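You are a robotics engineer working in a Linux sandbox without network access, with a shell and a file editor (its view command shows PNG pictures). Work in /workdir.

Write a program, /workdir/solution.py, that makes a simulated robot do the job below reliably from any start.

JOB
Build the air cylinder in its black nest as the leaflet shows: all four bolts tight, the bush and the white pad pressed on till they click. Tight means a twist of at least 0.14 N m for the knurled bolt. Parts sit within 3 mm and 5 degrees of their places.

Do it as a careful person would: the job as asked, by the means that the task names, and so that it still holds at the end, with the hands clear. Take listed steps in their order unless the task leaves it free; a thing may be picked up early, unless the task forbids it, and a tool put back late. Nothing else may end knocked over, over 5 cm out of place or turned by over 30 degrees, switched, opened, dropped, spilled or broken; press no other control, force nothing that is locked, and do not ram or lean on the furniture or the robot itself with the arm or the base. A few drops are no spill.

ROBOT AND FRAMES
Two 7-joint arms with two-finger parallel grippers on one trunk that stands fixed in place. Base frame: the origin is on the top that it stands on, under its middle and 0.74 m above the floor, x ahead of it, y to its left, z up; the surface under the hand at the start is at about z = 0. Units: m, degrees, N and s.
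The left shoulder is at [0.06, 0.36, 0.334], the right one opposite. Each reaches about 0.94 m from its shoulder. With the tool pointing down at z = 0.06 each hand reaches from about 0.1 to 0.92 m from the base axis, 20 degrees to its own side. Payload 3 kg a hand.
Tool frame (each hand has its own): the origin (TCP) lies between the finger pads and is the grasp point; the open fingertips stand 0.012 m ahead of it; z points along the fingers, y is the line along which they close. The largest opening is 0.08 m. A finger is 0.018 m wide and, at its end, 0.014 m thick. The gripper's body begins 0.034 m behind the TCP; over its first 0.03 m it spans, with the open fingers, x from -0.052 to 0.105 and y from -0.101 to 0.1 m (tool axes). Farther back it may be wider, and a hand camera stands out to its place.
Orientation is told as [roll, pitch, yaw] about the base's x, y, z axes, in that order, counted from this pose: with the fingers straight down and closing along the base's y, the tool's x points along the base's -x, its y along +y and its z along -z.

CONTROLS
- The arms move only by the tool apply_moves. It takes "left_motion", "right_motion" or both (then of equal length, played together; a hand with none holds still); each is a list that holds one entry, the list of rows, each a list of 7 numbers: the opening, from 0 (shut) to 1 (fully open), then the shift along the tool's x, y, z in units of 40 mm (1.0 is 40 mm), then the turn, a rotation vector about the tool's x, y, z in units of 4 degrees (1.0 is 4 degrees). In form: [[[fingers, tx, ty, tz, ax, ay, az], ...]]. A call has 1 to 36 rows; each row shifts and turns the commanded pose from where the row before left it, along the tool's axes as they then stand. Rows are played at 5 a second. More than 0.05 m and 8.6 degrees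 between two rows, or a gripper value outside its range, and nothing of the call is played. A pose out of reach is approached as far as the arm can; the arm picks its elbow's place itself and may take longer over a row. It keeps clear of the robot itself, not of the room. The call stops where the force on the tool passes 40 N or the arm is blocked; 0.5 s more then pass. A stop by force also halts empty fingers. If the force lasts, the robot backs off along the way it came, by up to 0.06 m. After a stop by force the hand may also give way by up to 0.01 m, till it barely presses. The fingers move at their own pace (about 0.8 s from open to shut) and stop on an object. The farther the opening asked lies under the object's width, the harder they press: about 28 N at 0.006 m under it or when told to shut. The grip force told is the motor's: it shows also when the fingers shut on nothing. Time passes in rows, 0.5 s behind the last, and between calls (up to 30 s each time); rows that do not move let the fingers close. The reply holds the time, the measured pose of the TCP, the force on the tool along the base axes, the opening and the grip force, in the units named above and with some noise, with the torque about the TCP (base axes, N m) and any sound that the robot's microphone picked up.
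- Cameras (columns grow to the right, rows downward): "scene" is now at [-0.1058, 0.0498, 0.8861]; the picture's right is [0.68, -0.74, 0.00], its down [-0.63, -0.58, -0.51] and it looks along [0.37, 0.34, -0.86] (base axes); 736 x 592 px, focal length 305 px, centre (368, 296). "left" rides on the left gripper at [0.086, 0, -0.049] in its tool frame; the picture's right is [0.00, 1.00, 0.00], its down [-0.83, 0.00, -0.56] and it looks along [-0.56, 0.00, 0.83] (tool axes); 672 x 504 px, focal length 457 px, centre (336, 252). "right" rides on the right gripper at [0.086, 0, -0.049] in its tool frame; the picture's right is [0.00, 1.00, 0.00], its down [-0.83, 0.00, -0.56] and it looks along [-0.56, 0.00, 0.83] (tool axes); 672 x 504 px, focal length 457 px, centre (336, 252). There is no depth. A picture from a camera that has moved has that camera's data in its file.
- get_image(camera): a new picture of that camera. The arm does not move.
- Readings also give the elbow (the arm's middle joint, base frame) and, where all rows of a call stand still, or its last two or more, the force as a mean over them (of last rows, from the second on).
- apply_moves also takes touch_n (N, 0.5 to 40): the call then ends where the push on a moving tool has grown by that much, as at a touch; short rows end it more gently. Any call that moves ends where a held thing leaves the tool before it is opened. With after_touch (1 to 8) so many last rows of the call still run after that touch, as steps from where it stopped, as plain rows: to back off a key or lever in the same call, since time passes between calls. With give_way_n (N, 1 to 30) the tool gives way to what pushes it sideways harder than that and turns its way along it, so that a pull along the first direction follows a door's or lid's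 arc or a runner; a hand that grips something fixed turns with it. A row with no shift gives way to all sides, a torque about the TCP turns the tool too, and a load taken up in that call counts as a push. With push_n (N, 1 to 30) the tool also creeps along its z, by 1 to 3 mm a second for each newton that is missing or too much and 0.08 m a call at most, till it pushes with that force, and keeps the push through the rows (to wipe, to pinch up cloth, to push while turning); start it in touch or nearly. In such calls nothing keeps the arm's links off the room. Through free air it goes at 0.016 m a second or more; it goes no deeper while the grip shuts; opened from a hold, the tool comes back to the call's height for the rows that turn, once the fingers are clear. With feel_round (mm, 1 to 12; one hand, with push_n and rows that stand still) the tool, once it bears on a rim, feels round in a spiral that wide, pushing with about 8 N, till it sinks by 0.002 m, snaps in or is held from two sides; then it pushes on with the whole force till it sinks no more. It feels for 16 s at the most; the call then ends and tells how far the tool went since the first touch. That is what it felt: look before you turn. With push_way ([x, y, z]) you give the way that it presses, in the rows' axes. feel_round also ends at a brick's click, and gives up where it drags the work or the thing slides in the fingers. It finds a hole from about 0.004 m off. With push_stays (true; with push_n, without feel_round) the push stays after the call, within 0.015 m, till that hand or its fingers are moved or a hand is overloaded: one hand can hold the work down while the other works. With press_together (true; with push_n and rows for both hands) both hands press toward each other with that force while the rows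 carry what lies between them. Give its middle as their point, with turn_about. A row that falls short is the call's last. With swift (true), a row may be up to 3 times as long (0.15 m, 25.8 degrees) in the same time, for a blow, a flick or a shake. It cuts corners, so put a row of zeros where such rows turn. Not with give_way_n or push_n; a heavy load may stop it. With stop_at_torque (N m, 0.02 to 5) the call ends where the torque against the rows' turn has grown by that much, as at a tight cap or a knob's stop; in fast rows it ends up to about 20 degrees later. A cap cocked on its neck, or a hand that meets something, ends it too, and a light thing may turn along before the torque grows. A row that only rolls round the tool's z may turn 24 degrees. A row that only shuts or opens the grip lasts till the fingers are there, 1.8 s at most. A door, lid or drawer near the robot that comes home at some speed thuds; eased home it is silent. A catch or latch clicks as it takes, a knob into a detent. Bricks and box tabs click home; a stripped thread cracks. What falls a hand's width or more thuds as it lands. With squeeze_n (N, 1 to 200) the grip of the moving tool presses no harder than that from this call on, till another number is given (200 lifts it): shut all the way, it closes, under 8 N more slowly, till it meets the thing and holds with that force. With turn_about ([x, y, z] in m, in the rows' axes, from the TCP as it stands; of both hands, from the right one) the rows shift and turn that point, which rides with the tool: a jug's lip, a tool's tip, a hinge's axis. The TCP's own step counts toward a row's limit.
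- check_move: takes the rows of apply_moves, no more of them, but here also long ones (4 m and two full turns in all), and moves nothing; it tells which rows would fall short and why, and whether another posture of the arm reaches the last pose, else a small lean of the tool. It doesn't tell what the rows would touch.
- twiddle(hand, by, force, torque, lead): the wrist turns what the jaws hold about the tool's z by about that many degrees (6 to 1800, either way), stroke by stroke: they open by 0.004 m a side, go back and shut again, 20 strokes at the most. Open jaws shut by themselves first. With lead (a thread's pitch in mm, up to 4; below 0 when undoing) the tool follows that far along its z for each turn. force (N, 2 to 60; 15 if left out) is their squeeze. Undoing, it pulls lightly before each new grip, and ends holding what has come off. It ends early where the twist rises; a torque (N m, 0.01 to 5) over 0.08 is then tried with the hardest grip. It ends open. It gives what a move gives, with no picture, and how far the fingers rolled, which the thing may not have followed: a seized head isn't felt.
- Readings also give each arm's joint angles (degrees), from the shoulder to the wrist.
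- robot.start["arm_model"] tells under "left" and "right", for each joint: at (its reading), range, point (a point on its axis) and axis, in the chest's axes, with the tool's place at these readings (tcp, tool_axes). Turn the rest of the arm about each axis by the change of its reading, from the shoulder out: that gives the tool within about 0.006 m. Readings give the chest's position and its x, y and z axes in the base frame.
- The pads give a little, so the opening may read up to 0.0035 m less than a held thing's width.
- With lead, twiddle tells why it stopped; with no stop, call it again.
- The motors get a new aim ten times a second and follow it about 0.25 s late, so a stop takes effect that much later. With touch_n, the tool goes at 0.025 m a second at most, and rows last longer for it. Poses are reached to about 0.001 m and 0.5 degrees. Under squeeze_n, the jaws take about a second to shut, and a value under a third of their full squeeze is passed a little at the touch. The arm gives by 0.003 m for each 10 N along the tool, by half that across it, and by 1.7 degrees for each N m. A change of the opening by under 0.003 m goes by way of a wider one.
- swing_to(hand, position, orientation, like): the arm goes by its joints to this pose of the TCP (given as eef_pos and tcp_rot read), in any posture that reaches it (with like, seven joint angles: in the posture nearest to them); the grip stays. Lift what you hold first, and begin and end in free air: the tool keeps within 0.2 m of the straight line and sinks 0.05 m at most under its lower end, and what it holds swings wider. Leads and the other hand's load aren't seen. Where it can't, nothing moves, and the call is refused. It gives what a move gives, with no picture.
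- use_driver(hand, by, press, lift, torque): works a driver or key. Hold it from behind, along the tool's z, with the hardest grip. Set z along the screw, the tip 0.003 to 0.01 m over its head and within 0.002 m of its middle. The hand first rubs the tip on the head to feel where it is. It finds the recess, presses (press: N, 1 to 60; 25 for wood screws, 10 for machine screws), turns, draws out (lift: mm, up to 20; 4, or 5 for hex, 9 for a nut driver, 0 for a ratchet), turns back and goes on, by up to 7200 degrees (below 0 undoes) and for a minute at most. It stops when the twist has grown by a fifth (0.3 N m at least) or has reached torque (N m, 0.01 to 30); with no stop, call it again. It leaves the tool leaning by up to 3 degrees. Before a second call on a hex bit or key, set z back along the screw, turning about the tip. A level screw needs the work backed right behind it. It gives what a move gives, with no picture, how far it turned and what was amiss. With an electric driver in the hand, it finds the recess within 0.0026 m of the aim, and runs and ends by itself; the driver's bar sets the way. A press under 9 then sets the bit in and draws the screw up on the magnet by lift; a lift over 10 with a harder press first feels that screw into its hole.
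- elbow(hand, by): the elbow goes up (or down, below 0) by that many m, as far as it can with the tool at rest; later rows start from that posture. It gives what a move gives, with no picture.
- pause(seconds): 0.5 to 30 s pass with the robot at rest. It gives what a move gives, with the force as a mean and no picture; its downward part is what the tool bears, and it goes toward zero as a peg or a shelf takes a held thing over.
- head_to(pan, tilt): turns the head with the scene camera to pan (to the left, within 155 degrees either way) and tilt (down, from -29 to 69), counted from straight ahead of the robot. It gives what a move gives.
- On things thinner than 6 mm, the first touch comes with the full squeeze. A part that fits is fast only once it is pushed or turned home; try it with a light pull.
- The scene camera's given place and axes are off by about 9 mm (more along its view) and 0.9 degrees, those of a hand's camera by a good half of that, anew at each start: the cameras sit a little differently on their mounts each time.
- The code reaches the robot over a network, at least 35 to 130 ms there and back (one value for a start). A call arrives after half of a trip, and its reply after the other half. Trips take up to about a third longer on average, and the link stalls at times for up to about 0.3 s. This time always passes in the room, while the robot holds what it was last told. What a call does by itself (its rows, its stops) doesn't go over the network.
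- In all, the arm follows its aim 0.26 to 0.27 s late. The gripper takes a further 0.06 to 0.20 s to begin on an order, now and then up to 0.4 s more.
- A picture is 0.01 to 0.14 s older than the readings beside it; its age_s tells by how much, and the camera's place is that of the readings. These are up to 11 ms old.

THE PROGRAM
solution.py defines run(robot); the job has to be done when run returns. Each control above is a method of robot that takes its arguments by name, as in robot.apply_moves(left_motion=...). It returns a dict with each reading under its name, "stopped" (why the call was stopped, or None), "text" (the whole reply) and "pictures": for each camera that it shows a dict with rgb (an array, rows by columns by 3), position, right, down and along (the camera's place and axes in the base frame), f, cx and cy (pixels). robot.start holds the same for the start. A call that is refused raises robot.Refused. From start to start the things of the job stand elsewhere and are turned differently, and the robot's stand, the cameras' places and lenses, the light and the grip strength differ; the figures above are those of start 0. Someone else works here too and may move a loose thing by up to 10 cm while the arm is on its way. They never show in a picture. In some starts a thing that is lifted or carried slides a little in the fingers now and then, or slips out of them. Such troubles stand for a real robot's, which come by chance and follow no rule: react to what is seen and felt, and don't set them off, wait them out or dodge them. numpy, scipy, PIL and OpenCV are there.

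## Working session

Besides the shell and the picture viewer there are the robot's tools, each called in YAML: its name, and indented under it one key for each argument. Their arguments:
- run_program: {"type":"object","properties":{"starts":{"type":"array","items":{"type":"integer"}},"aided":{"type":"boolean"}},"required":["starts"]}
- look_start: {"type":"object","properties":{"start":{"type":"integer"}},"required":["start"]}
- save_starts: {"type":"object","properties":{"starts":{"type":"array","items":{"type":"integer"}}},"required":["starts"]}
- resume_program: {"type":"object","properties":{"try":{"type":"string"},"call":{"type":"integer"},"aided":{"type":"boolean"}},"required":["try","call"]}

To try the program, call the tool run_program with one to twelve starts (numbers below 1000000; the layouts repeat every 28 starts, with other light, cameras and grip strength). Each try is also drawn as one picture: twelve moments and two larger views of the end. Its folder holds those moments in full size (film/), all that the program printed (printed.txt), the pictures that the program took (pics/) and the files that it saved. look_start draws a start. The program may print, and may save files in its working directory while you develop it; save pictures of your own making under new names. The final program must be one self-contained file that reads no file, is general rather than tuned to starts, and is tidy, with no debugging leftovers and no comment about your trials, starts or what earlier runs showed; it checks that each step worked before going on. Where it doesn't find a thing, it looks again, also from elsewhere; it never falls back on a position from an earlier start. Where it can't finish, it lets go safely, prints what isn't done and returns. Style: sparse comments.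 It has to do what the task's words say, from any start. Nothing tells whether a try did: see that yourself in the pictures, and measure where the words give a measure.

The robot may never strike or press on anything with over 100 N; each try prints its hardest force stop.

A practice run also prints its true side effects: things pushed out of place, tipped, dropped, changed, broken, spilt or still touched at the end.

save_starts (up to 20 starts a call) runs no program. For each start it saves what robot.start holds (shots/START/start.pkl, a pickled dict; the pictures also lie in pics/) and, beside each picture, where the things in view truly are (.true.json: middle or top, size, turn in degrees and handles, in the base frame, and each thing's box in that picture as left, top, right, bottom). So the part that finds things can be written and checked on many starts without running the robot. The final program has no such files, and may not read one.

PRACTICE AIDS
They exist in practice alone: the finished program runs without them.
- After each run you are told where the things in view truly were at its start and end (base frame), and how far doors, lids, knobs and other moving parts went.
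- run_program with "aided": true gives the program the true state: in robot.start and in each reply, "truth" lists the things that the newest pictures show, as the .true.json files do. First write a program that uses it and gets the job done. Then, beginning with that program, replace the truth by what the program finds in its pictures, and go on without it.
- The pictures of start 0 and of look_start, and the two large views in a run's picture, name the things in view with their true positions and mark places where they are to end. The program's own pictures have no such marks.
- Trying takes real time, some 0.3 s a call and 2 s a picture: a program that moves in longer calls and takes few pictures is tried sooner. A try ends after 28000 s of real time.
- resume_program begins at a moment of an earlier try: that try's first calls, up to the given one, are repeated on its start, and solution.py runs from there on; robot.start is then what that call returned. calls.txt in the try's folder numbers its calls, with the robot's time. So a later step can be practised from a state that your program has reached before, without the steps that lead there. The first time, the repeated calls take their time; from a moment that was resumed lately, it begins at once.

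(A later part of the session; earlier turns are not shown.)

```bash
cd /workdir && grep -c -E "NONE|NOPATH" /tmp/dry1.txt /tmp/dry2.txt; grep -o -E "swings.*" /tmp/dry1.txt /tmp/dry2.txt; cat src/40_view.py src/50_find.py | head -c 29000
```

```text
/tmp/dry1.txt:0
/tmp/dry2.txt:0
/tmp/dry1.txt:swings 175 cpu 79 7
/tmp/dry1.txt:swings 178 cpu 99 7
/tmp/dry1.txt:swings 208 cpu 97 11
/tmp/dry1.txt:swings 222 cpu 132 11
/tmp/dry2.txt:swings 171 cpu 65 11
/tmp/dry2.txt:swings 182 cpu 121 10
/tmp/dry2.txt:swings 154 cpu 114 6
# ---------------------------------------------------------------- pictures

LENS_DOUBT = vec(4 * MM, 4 * MM, 7 * MM, 0.4, 0.4, 0.4)
FINGER = MM * np.array([[x, y, z] for x in (-11, 11) for y, z in ((-2, 13), (15, 13), (-2, -22), (29, -22))])
WOOD_TINT = vec(0.25, -0.44, 4.5)
COLOURS = {
    "wood": [((-0.1, 0.11), (-0.24, 0.17), (-1.3, 0.8)), ((0, 0.18), (-0.42, 0), (-1.4, -0.35))],
    "blue": ((-3, -0.55), (0.6, 3), (-3, 3)),
    "yellow": ((-0.15, 0.12), (-3, -0.55), (-1, 3)),
    "green": ((-3, -0.3), (-3, -0.04), (-1.6, 3)),
    "copper": ((0.05, 0.45), (-0.8, -0.2), (-1.6, 3)),
    "red": ((0.45, 3), (-0.1, 1), (-3, 3)),
    "light": ((-0.36, -0.13), (0.2, 0.6), (-0.45, 3)),
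    "dark": ((-0.36, -0.09), (0.18, 0.65), (-4, -0.3)),
    "black": ((-3, 3), (-3, 3), (-9, -1.7)),
}


def grid(xs, ys, step, z=0.0):
    x, y = np.meshgrid(np.arange(*xs, step), np.arange(*ys, step), indexing="ij")
    return np.stack([x, y, np.full_like(x, z)], -1)


class View:
    """A hand camera's picture. Its lens, shared by all that camera's views, holds the mount's error:
    a shift and a turn in the camera's axes."""

    def __init__(self, picture, lens, opening, balls):
        self.rgb = np.ascontiguousarray(picture["rgb"])
        self.tones = np.sqrt(np.float32(self.rgb) + 10)
        self.given_at = vec(picture["position"])
        self.given_axes = turned(turn_of(np.transpose([picture[k] for k in ("right", "down", "along")])))
        self.f, self.centre = picture["f"], vec(picture["cx"], picture["cy"]) - 0.5
        self.lens, self.opening, self.balls = lens, opening, balls
        self.tool = self.given_axes @ CAMERA_AXES.T
        self.tcp = self.given_at - self.tool @ CAMERA_AT

    @property
    def eye(self):
        return self.given_at + self.given_axes @ self.lens[:3]

    @property
    def axes(self):
        return self.given_axes @ turned(self.lens[3:])

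    def project(self, points):
        seen = (points - self.eye) @ self.axes
        return seen[..., :2] / np.maximum(seen[..., 2:], MM) * self.f + self.centre

    def rays(self, pixels):
        axes = self.axes
        return unit((pixels - self.centre) / self.f @ axes[:, :2].T + axes[:, 2])

    def sample(self, image, pixels, smooth=cv2.INTER_LINEAR):
        rows = np.float32(pixels).reshape(len(pixels), -1, 2)
        return cv2.remap(image, rows, None, smooth).reshape(pixels.shape[:-1] + image.shape[2:])

    def open_pixels(self, fingers=False):
        """Where the robot is not in the picture's way."""
        mask = np.zeros(self.rgb.shape[:2], np.uint8)
        mask[2:-2, 2:-2] = 1
        for side in () if fingers else (1, -1):
            corners = self.tcp + (FINGER + vec(0, self.opening / 2, 0)) * vec(1, side, 1) @ self.tool.T
            cv2.fillConvexPoly(mask, cv2.convexHull(np.int32(self.project(corners).round())), 0)
        eye, axes = self.eye, self.axes
        around = np.linspace(0, 2 * np.pi, 16)[:, None]
        for ball in self.balls[(self.balls[:, :3] - eye) @ axes[:, 2] > self.balls[:, 3]]:
            u = unit(np.cross(ball[:3] - eye, axes[:, 0]))
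            v = unit(np.cross(ball[:3] - eye, u))
            outline = self.project(ball[:3] + ball[3] * (u * np.cos(around) + v * np.sin(around)))
            cv2.fillConvexPoly(mask, np.int32(np.clip(outline, -3e4, 3e4)), 0)
        return mask

    def shows(self, points):
        return self.sample(self.open_pixels(), self.project(points), cv2.INTER_NEAREST) > 0

    @cached_property
    def tints(self):
        """Logarithms of red over green, blue over green and green, counted from the table's wood."""
        spots = grid((0.1, 0.42), (-0.55, 0.55), 0.005).reshape(-1, 3)
        logs = np.log(cv2.GaussianBlur(np.float32(self.rgb), (0, 0), 0.7) + 8)
        tints = logs[..., [0, 2, 1]] - logs[..., 1:2] * np.float32([1, 1, 0])
        seen = self.sample(tints, self.project(spots))[self.shows(spots)]
        seen = np.vstack([seen, tints[::40, ::40].reshape(-1, 3)])
        return tints - np.float32(np.median([WOOD_TINT, *seen[norm((seen - WOOD_TINT)[:, :2]) < 0.2]], 0))

    def colour(self, name):
        """How well each pixel has that colour, from 0 to 1."""
        shares = []
        for low, high in np.float32(COLOURS[name]).reshape(-1, 3, 2).swapaxes(1, 2):
            inside = np.minimum(self.tints - low, high - self.tints) / np.float32([0.05, 0.1, 0.3])
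            shares.append(np.minimum(np.minimum(inside[..., 0], inside[..., 1]), inside[..., 2]))
        return np.clip(np.max(shares, 0) + 0.5, 0, 1)

    @cached_property
    def coils(self):
        """The spring as a filled outline."""
        green = self.colour("green")
        count, labels = cv2.connectedComponents(cv2.dilate(np.uint8(green > 0.5), np.ones((5, 5))))
        filled = np.zeros(self.rgb.shape, np.float32)
        for k in range(1, count):
            cv2.fillConvexPoly(filled, cv2.convexHull(np.argwhere((labels == k) & (green > 0.5))[:, ::-1]), (9, 9, 9))
        return cv2.GaussianBlur(filled, (0, 0), 1)

    @cached_property
    def features(self):
        grey = np.uint8(255 * (cv2.cvtColor(self.rgb, cv2.COLOR_RGB2GRAY) / 255) ** 0.7)
        mask = cv2.erode(self.open_pixels(), np.ones((15, 15)))
        points, looks = cv2.SIFT_create(1200, enable_precise_upscale=True).detectAndCompute(grey, mask)
        return np.array([point.pt for point in points]), looks


# ---------------------------------------------------------------- fitting shapes to edges

PROBE = 0.5
COIL_GRAIN = 0.7 * MM


class Edges:
    """The visible edge points of a thing in a view, with the picture's contrast across each of them.
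    Offsets count in grains: pixels, or for the spring's rough outline, a length."""

    def __init__(self, thing, view, others=(), reach=0.0):
        eye = view.eye
        points, directions = thing.edges(eye)
        mask = view.open_pixels(fingers=thing.kind == "pads")
        keep = view.sample(mask, view.project(points), cv2.INTER_NEAREST) > 0
        for other in {thing, *others}:
            keep[keep] = ~other.hides(points[keep], eye)
        self.thing, self.view, self.points = thing, view, points[keep]
        self.pixels = view.project(self.points)
        along = unit(view.project(self.points + 0.1 * MM * directions[keep]) - self.pixels)
        self.across = along[:, ::-1] * (1, -1)
        pixel = norm(thing.middle - eye) / view.f
        self.grain = max(COIL_GRAIN / pixel * (thing.kind == "spring"), 1)
        self.count = int(reach / pixel / self.grain / PROBE) + 8
        self.contrast = np.zeros((len(self.points), 2 * self.count + 1))
        if len(self.points):
            steps = np.arange(-self.count, self.count + 1)[:, None] * PROBE * self.grain
            line = self.pixels[:, None] + steps * self.across[:, None]
            image = view.coils if thing.kind == "spring" else view.tones
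            colour = np.mean([view.sample(image, line + k * along[:, None]) for k in (-1.2, 0, 1.2)], 0)
            slope = norm(ndimage.gaussian_filter1d(colour, 0.6 / PROBE, axis=1, order=1)) / PROBE
            shown = ndimage.minimum_filter1d(view.sample(mask, line, cv2.INTER_NEAREST), 5, axis=1)
            self.contrast = shown * slope / (slope + 1.0)

    def slopes(self, twists):
        """How far each point goes across its edge under each twist of the thing."""
        arms = self.points - self.thing.middle
        shifts = twists[:, None, :3] + np.cross(np.radians(twists[:, None, 3:]), arms)
        moves = self.view.project(self.points + 0.01 * shifts) - self.pixels
        return (moves * self.across).sum(-1).T / 0.01 / self.grain

    def support(self, offsets):
        """Summed contrast for each column of offsets."""
        index = np.clip(np.round(offsets / PROBE).astype(int) + self.count, 0, 2 * self.count)
        return np.take_along_axis(self.contrast, index, 1).sum(0)

    def nearest(self, offsets, width):
        """The offset of the edge that the picture shows near each given one, and its weight."""
        left, here, right = self.contrast[:, :-2], self.contrast[:, 1:-1], self.contrast[:, 2:]
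        bend = np.minimum(left - 2 * here + right, -1e-9)
        places = (np.arange(1 - self.count, self.count) + (left - right) / bend / 2) * PROBE
        weight = (here > left) * (here >= right) * here ** 2 / (1 + ((places - offsets[:, None]) / width) ** 2) ** 2
        best = np.arange(len(weight)), weight.argmax(1)
        return places[best], weight[best]


def twists(shifts=(), turns=()):
    return np.array([vec(shift, 0, 0, 0) for shift in shifts] + [vec(0, 0, 0, turn) for turn in turns])


def level(shift, turn=0.0):
    """The ways in which a standing thing may be off."""
    return twists(shift * np.eye(3)[:2], [turn * UP] * bool(turn))


def fit(thing, views, doubts, others=(), searched=3):
    """The thing where its edges match the pictures best, and their mean contrast there.

    Doubts are twists that span how far it may be off; the first few are searched through."""
    spans = norm(doubts[:, :3]) + np.radians(norm(doubts[:, 3:])) * thing.size
    seen = [Edges(thing, view, others, norm(spans)) for view in views]
    seen = [edges for edges in seen if len(edges.points) > 8]
    if not seen:
        return thing, 0.0
    slopes = [edges.slopes(doubts) for edges in seen]
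    pixels = np.percentile(np.abs(np.vstack(slopes)), 90, axis=0)[:searched]
    counts = np.ceil(pixels / max(0.7, (np.prod(2 * pixels + 1) / 15000) ** (1 / len(pixels)))).astype(int)
    axes = [np.linspace(-1, 1, 2 * n + 1) for n in counts] + [[0.0]] * (len(doubts) - len(counts))
    trials = np.reshape(np.meshgrid(*axes), (len(doubts), -1)).T
    support = [sum(edges.support(J @ some.T) for edges, J in zip(seen, slopes)) for some in batches(trials, 1000)]
    x = trials[np.hstack(support).argmax()]
    for _ in range(2):
        guess = thing.moved(x @ doubts)
        seen = [Edges(guess, edges.view, others, 0) for edges in seen]
        slopes = [edges.slopes(doubts) for edges in seen]
        J, step = np.vstack(slopes), np.zeros(len(x))
        for width in (2.0, 1.5, 1.2, 1.0, 1.0):
            found, weight = np.hstack([edges.nearest(part @ step, width) for edges, part in zip(seen, slopes)])
            step = np.linalg.solve(J.T * weight @ J + np.eye(len(x)), J.T * weight @ found - x)
        x = x + step
    return thing.moved(x @ doubts), float(np.sqrt(weight).sum() / max(len(weight), 1))


def swivelled(bolt, view):
    """A held bolt, turned between the pads to where its bright thread shows."""
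    across = view.tool[:, 1]
    face = 2.9 * unit(np.cross(np.cross(bolt.axis, view.eye - bolt.at), bolt.axis))
    points = bolt.at - view.tcp + MM * (face + grid((-9, 32), (-4, 4.1), 1.0)[..., :2] @ [bolt.axis, across])
    turns = turned(np.outer(np.arange(-15, 15, 0.25), across))
    light = view.sample(view.tones, view.project(view.tcp + points @ turns[:, None]))[..., 2].max(-1)
    merit = light[:, 10:-10].mean(1) - np.maximum(light[:, :9].mean(1), light[:, -9:].mean(1))
    return bolt.shifted(-view.tcp).carried(view.tcp, turns[merit.argmax()].T)


def fit_held(held, view, others):
    """A held part as a view shows it. It counts as having slid only if that matches clearly better."""
    def match(guess, shift, turn, handicap):
        doubts = twists([shift * x, shift * z, 0.4 * MM * y], [turn * y, lean * x, 0.4 * z])[[0, 3, 1, 4, 2, 5]]
        doubts[:, :3] += np.cross(np.radians(doubts[:, 3:]), guess.middle - view.tcp)
        seen, contrast = fit(guess, [view], doubts, others, searched=4)
        merits.setdefault(seen, contrast - handicap * (2.5 if held.kind == "spring" else 1))

    (x, y, z), merits = view.tool.T, {}
    tip_shows = held.kind == "bolt" and abs(held.axis @ x) < 0.69
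    slack, lean = (1.3, 2.6) if tip_shows else (0.4, 1.2 if held.kind == "piston" else 0.4)
    for freedom in (slack * MM, lean, 0), (4 * MM, 5, 0.08), (9 * MM, 16, 0.14):
        match(held, *freedom)
    for drop in np.arange(4, HOLDS[held.kind][0], 4) * MM:
        match(held.shifted(-drop * UP), 2.5 * MM, 4, 0.1)
    if tip_shows:
        match(swivelled(max(merits, key=merits.get), view), slack * MM, lean, -0.02)
    return max(merits, key=merits.get)


# ---------------------------------------------------------------- calibrating the hand cameras

PAD_DOUBT = MM * np.array([[5], [6], [1.5]])


def pads_in(view):
    """The open fingers' tips and the light stripes beside their pads."""
    return Thing("pads", view.tcp, view.tool)


def matched_pixels(a, b):
    if min(len(a.features[0]), len(b.features[0])) < 2:
        return np.zeros((2, 0, 2))
    pairs = [(m.queryIdx, m.trainIdx) for m, second in cv2.BFMatcher().knnMatch(a.features[1], b.features[1], k=2)
             if m.distance < 0.75 * second.distance]
    i, j = np.reshape(pairs, (-1, 2)).astype(int).T
    return np.array([a.features[0][i], b.features[0][j]])


def ray_misses(a, b, pixels):
    base, first, second = unit(b.eye - a.eye), a.rays(pixels[0]), b.rays(pixels[1])
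    across = np.cross(base, first), np.cross(base, second)
    return (across[0] * second).sum(1) / np.hypot(norm(across[0]), norm(across[1])) * a.f


def adjust(lenses, pairs, scales, marks=()):
    """One round of robust least squares on the lenses."""
    found = [edges.nearest(np.zeros(len(edges.points)), 2.0)[0] for edges in marks]

    def errors(x):
        for lens, values in zip(lenses, x.reshape(-1, 6)):
            lens[:] = values * LENS_DOUBT
        return np.hstack([ray_misses(*pair) for pair in pairs] + [
            ((edges.view.project(edges.points) - edges.pixels) * edges.across).sum(1) - offsets
            for edges, offsets in zip(marks, found)])

    x = (np.array(lenses) / LENS_DOUBT).ravel()
    error, step = errors(x), np.zeros(len(x))
    J = np.transpose([errors(x + change / 100) - error for change in np.eye(len(x))]) * 100
    for scale in np.repeat(scales, 6):
        weight = 8 * scale ** 2 / (scale ** 2 + (error + J @ step) ** 2) ** 2
        step = -np.linalg.solve(J.T * weight @ J + np.eye(len(x)), J.T * weight @ error + x)
    errors(x + step)


def calibrate(views, lenses):
    """Sets the lenses so that rays to shared features meet and the pads show where they are."""
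    pairs = [(a, b, matched_pixels(a, b)) for a, b in itertools.combinations(views, 2) if norm(a.eye - b.eye) > 0.02]
    adjust(lenses, pairs, (12, 6, 3, 1.5))
    adjust(lenses, pairs, (2, 1))
    for lens in lenses:
        lens[:3] += np.median([
            (view.tcp - fit(pads_in(view), [view], twists(PAD_DOUBT * view.given_axes.T))[0].at) @ view.given_axes
            for view in views if view.lens is lens], 0)
    for _ in range(2):
        adjust(lenses, pairs, (2, 1), [Edges(pads_in(view), view) for view in views])


# ---------------------------------------------------------------- finding things

# Each kind's colour, the height in mm at which its outline is sought, and the yaws to try.
LOOKS = {
    "leaflet": ("light", 3, np.arange(-10, 11)),
    "nest": ("dark", 7, np.arange(-90, 90, 6)),
    "rear head": ("blue", 23, np.arange(0, 90, 6)),
    "front head": ("light", 21, np.arange(0, 90, 6)),
    "bolt": ("dark", 121, [0]),
    "cushion ring": ("yellow", 9, [0]),
    "wiper ring": ("red", 8, [0]),
    "spring": ("green", 30, [0]),
    "bush": ("copper", 20, [0]),
    "magnet ring": ("dark", 8, [0]),
    "pad": ("light", 20, [0]),
    "barrel": ("light", 69, [0]),
    "piston": ("light", 13, [0]),
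}
BOLT_FOOT, BOLT_HEAD = 6 * MM, 0.114
CELL, COARSE = 1.5 * MM, 2.5 * MM


def unhidden(view, ignored):
    """Pixels that show neither the robot nor one of some things."""
    mask = view.open_pixels()
    for thing in ignored:
        points = thing.balls()[:, :3]
        points += 3 * MM * unit(points - thing.middle)
        if thing.kind == "leaflet":
            face = grid((0, 1.01), (-0.51, 0.52), 0.034)[..., [0, 1, 0]].reshape(-1, 3)
            points = thing.at + face * (LEAFLET_LEAN * LEAFLET_HEIGHT, LEAFLET_WIDTH, LEAFLET_HEIGHT) @ thing.axes.T
        points = points[(points - view.eye) @ view.axes[:, 2] > 0.02]
        if len(points):
            cv2.fillConvexPoly(mask, cv2.convexHull(np.int32(view.project(points))), 0)
    return mask


def colour_share(views, name, points, ignored=()):
    """The share of the views that have the colour at each point."""
    total, count = np.zeros((2, *points.shape[:-1]), np.float32)
    for view in views:
        pixels = view.project(points)
        shown = view.sample(unhidden(view, ignored), pixels, cv2.INTER_NEAREST)
        total += shown * view.sample(view.colour(name), pixels)
        count += shown
    return total / np.maximum(count, min(len(views), 3) / 2 + 0.5)


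def stencil(kind, yaw):
    """Weights that add up a colour inside the kind's outline and take it off around the outline."""
    shape = SHAPES[kind]
    reach = (int(shape.radius / CELL) + 5) * CELL
    points = grid((-reach, reach + CELL / 2), (-reach, reach + CELL / 2), CELL, LOOKS[kind][1] * MM) @ rz(yaw)
    face, outline = shape.holds(points), shape.bodies[0].holds(points, 0)
    around = ndimage.binary_dilation(outline, iterations=4) & ~outline
    return np.float32(face / face.sum() - around / around.sum())


def candidates(kind, views, xs, ys, leaflets, others, count=3):
    """Places within a range where a standing thing of that kind seems to be, as (merit, thing), best first."""
    (colour, height, yaws), foot = LOOKS[kind], BOLT_FOOT * (kind == "bolt")
    points = grid(xs, ys, CELL, foot + height * MM)
    share = colour_share(views, colour, points, leaflets)
    response, best_yaw = np.zeros((2, *share.shape))
    for yaw in yaws:
        this = cv2.filter2D(share, -1, stencil(kind, yaw))
        best_yaw[this > response] = yaw
        response = np.maximum(response, this)
    for other in others:
        response[other.shape.bodies[0].holds(other.local(points) * (1, 1, 0), 5 * MM)] = 0
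    found = []
    while len(found) < count and response.max() > 0.12:
        peak = np.unravel_index(response.argmax(), response.shape)
        turns = {"nest": (0, 180), "rear head": (0, 90, 180, 270)}.get(kind, (0,))
        guesses = [standing(kind, points[peak], best_yaw[peak] + turn, foot) for turn in turns]
        if kind == "rear head":
            port = MM * grid((-41, -31), (-4, 4.1), 1, 15)
            guesses = [max(guesses, key=lambda head: -colour_share(views, "wood", head.at + port @ head.axes.T).mean()
                           - colour_share(views, "blue", head.at + port @ head.axes.T).mean())]
        doubts = level(3 * MM, (yaws[1] - yaws[0]) * 0.7 if len(yaws) > 1 else 0)
        thing, contrast = max((fit(guess, views, doubts, others) for guess in guesses), key=lambda pair: pair[1])
        found.append((response[peak] * contrast ** 2, thing))
        response[norm((points - thing.at)[..., :2]) < 1.5 * thing.shape.radius] = 0
    return sorted(found, key=lambda pair: -pair[0])


class Haze:
    """How much of a kind's colour the views have at each point of the space over a part of the table."""

    def __init__(self, kind, views, xs, ys, room, others):
        self.part, colour = standing(kind, (0, 0)), LOOKS[kind][0]
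        self.thickest = {"bolt": BOLT_HEAD * UP, "piston": 0.007 * UP}.get(kind, self.part.middle)
        levels = np.outer(np.arange(0, 0.17, COARSE), UP)
        self.points = np.float32(grid(xs, ys, COARSE))[:, :, None] + np.float32(levels)
        alike = [other for other in others if other.kind in LOOKS and LOOKS[other.kind][0] == colour]
        slabs = [colour_share(views, colour, slab, [*room.leaflets, *alike]) for slab in batches(self.points, 24)]
        self.share = ndimage.gaussian_filter(np.concatenate(slabs) ** 2, 0.8)
        self.lumps = ndimage.gaussian_filter(self.share, 0.4 * self.part.shape.radius / COARSE)
        dense = self.lumps >= min(0.12, self.lumps.max())
        self.lumps[dense] *= np.hstack([room.gap(some, 0) > 0 for some in batches(self.points[dense, None], 5000)])

    def peaks(self, height=None):
        lumps = self.lumps * (np.abs(self.points[..., 2] - height) <= COARSE / 2 if height else 1)
        for _ in range(3):
            if lumps.max() > max(0.4 * self.lumps.max(), 0.12):
                peak = self.points[np.unravel_index(lumps.argmax(), lumps.shape)]
                lumps[norm(self.points[:, :, 0, :2] - peak[:2]) < 2 * self.part.shape.radius] = 0
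                yield vec(peak[:2], height or peak[2])

    def mean_share(self, points):
        cells = np.moveaxis(points - self.points[0, 0, 0], -1, 0) / COARSE
        return ndimage.map_coordinates(self.share, cells, order=0).mean(-1) * (cells[2].min(-1) >= -1)

    def poses(self, axes, height=None):
        """Poses with some of those axes, well apart, in which most of the part lies in its colour."""
        shape = self.part.shape
        body = np.array(shape.bodies[0].rims() if shape.is_square else self.part.balls())[:, :3] - self.thickest
        body = body[np.linspace(0, len(body) - 1, 30).astype(int)] @ axes.swapaxes(1, 2)
        steps = np.linspace(-0.6, 0.6, 11 if height else 5) * shape.radius
        for peak in self.peaks(height):
            anchors = peak + np.array(list(itertools.product(steps, steps, [0] if height else steps)))
            merit = np.array([self.mean_share(anchor + body) for anchor in anchors])
            enough = max(0.7 * merit.max(), 0.15)
            for _ in range(9):
                i, j = np.unravel_index(merit.argmax(), merit.shape)
                if merit[i, j] > enough:
                    yield Thing(self.part.kind, anchors[i] - axes[j] @ self.thickest, axes[j])
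                merit[:, axes[:, :, 2] @ axes[j, :, 2] > 0.9] = 0


def stripe(view, heads, axes):
    """How much a view shows, where each bolt's shaft would be, an even stripe that differs from both its sides."""
    points = heads[:, None] - np.linspace(0.025, 0.1, 7)[:, None] * axes[:, None]
    aside = 5.5 * MM * unit(np.cross(axes, heads - view.eye))[:, None]
    left, middle, right = (view.sample(view.tones, view.project(points + side * aside)) for side in (-1, 0, 1))
    across, along = np.minimum(norm(middle - left), norm(middle - right)), norm(np.diff(middle, axis=1))
    return (across / (across + 1)).mean(1) - (along / (along + 2)).mean(1)


def leaning_bolts(views, xs, ys, room):
    """Poses, well apart, with one end low, the head where it is dark and the shaft along a stripe."""
    random, found = np.random.default_rng(), []
    points = (grid(xs, ys, 5 * MM)[:, :, None] + np.outer(np.arange(0.009, 0.12, 5 * MM), UP)).reshape(-1, 1, 3)
    heads = [some[colour_share(views, "dark", some, room.leaflets) > 0.6] for some in batches(points, 30000)]
    heads = (head for head in random.permutation(np.vstack(heads)) if room.gap(head[None], 0) > 5 * MM)
    directions = unit(random.normal(size=(12000, 3)))
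    for head in itertools.islice(heads, 1500):
        tips = head[2] - BOLT_HEAD * directions[:, 2]
        axes = directions[(tips > -MM) & (tips < (0.1 if head[2] < 0.02 else 0.014))]
        merit = sum(stripe(view, head[None], axes) for view in views)
        found += [(merit[k], np.linspace(head - BOLT_HEAD * axes[k], head, 8)) for k in np.argsort(-merit)[:5]]
    kept = []
    for _, shaft in sorted(found, key=lambda pair: -pair[0]):
        if len(kept) < 8 and all(norm(shaft - other).max() > 0.012 for other in kept) and room.gap(shaft, 0) > -MM:
            kept.append(shaft)
    return [Thing("bolt", shaft[0], turn_onto(UP, shaft[-1] - shaft[0])) for shaft in kept]


def fallen_tilts(kind):
    return {LYING_TILT[kind], *([] if kind in (*REVERSIBLE, "piston", "bolt") else [90.0, 180.0])}


def fallen_candidates(kind, views, xs, ys, room, others):
    """Poses in which a part seems to lie on the table, or to stand or lean on other things; each with a weight."""
    haze, shape = Haze(kind, views, xs, ys, room, others), SHAPES[kind]
    pace = np.degrees(6 * MM / norm(haze.part.balls()[:, :3] - haze.thickest).max())
    yaws = rz(np.arange(0, 360, pace / 2))
    spins = rz(np.arange(0, 360 if kind == "rear head" else 1, 90))
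    for tilt in fallen_tilts(kind):
        for pose in haze.poses(yaws @ ry(tilt), resting(kind, (0, 0), 0, tilt).at[2] + haze.thickest @ ry(tilt)[2]):
            doubts = twists(rz(pose.yaw).T[:2] * [[4 * MM + 0.05 * shape.height], [4 * MM]], [1.5 * pace * UP])
            yield from ((fit(replace(pose, axes=pose.axes @ spin), views, doubts, others)[0], 1.0) for spin in spins)
    for pose in haze.poses(yaws):
        doubts = twists(MM * np.diag([4, 4, 10]), [pace * UP] * shape.is_square)
        yield from ((fit(replace(pose, axes=pose.axes @ spin), views, doubts, others, 4)[0], 0.9) for spin in spins)
    leans = (yaws[::2, None] @ ry(np.linspace(0, 180, int(180 / pace) + 2))).reshape(-1, 3, 3)
    for pose in leaning_bolts(views, xs, ys, room) if kind == "bolt" else haze.poses(leans):
        shifts = pose.axes.T * [[4 * MM], [4 * MM], [4 * MM + 0.05 * shape.height]]
        doubts = twists(shifts, 1.2 * pace * pose.axes.T[:2 + shape.is_square])
        yield fit(fit(pose, views, doubts, others, 5)[0], views, doubts / 2, others, 5)[0], 0.8


def evidence(thing, views, others):
    """How much speaks for a pose, and the mean contrast of its edges."""
    seen = [Edges(thing, view, others) for view in views]
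    contrast = np.sqrt(np.hstack([0, *[edges.nearest(np.zeros(len(edges.points)), 1.0)[1] for edges in seen]]))
    return (contrast - 0.2).sum(), contrast.sum() / (len(contrast) + 20)


def settled(thing):
    """The same pose, made exact where it is close to standing upright or to resting on the table."""
    axis = -thing.axis if thing.kind in REVERSIBLE and thing.tilt > 90 else thing.axis
    yaw = thing.yaw if abs(axis[2]) > 0.99 else np.degrees(np.arctan2(axis[1], axis[0]))
    for tilt in (0.0, *fallen_tilts(thing.kind)):
        rest = resting(thing.kind, thing.middle, yaw, tilt)
        rise, lean = norm(rest.middle - thing.middle), norm(rest.axis - axis) * thing.size
        if rise + lean * (0.4 if thing.floor < -MM else 1) < 4 * MM:
            return rest
    tilt = 0.0 if axis[2] > 0.99 else np.degrees(np.arctan2(norm(axis[:2]), axis[2]))
    pose = resting(thing.kind, thing.middle, yaw, tilt)
    return pose.shifted(thing.middle - pose.middle)


def sighting(kind, views, centre, reach, room, others, seats):
    """The likeliest pose of a part near a place, with the contrast of its edges."""
    xs, ys = centre[:2, None] + (-reach, reach)
    upright = candidates(kind, views, xs, ys, room.leaflets, others)
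    found = [(thing, 1.0) for _, thing in upright] + list(fallen_candidates(kind, views, xs, ys, room, others))
    found = [(thing, weight) for thing, weight in found if not thing.clashes(others)]
    found += [(fit(seat, views, level(3 * MM), others)[0], 1.2) for seat in seats]
    if not found:
        return None, 0.0
    best = max(found, key=lambda pair: evidence(pair[0], views, others)[0] * pair[1])[0]
    return settled(best), evidence(best, views, others)[1]


def is_gone(thing, view, others):
    """Whether the view shows bare wood where the thing should be."""
    reach = thing.shape.radius
    face = grid((-reach, reach), (-reach, reach), reach / 8, LOOKS[thing.kind][1] * MM)
    points = thing.at + face[thing.shape.holds(face)] @ thing.axes.T
    shown = view.shows(points)
    for other in others:
        shown[shown] = ~other.hides(points[shown], view.eye)
    return (shown.mean() > 0.7 and view.sample(view.colour("wood"), view.project(points[shown])).mean() > 0.7
            and fit(thing, [view], level(1.5 * MM), others)[1] < 0.22)


def table_edge(views):
    """How far to the left the table's wood is seen to go."""
    points = grid((0.1, 0.45), (0.4, 1.0), 2 * MM)
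    wood = sum(view.sample(view.colour("wood") * view.open_pixels(), view.project(points)) > 0.8 for view in views)
    rows = np.count_nonzero(wood, 0) > 20
    return points[0, np.argmin(np.append(rows, False)) - 1, 1] if rows[0] else 0.0


def clutter_heights(views, room):
    """For each cell of the table, how high things without a model may reach: up to where wood shows behind."""
    points = grid(*np.c_[FIELD_FROM, FIELD_TO][:2], VOXEL)
    woods = [np.uint8(view.colour("wood") > 0.5) * view.open_pixels() for view in views]
    woods = [cv2.erode(cv2.medianBlur(wood, 3), np.ones((5, 5))) for wood in woods]
    free = np.array([sum(view.sample(wood, view.project(points + z * UP), cv2.INTER_NEAREST)
                         for view, wood in zip(views, woods)) for z in np.arange(0, LEAFLET_HEIGHT, VOXEL)]) > 0
    heights = np.argmax(np.concatenate([free[:-2] & free[1:-1] & free[2:], np.ones_like(free[:1])]), 0) * VOXEL
    unseen = sum(view.sample(unhidden(view, room.leaflets), view.project(points), cv2.INTER_NEAREST)
                 * view.shows(points + 3 * VOXEL * UP) for view in views) < 2
    x, y = points[..., 0], points[..., 1]
    gap = room.including(
```

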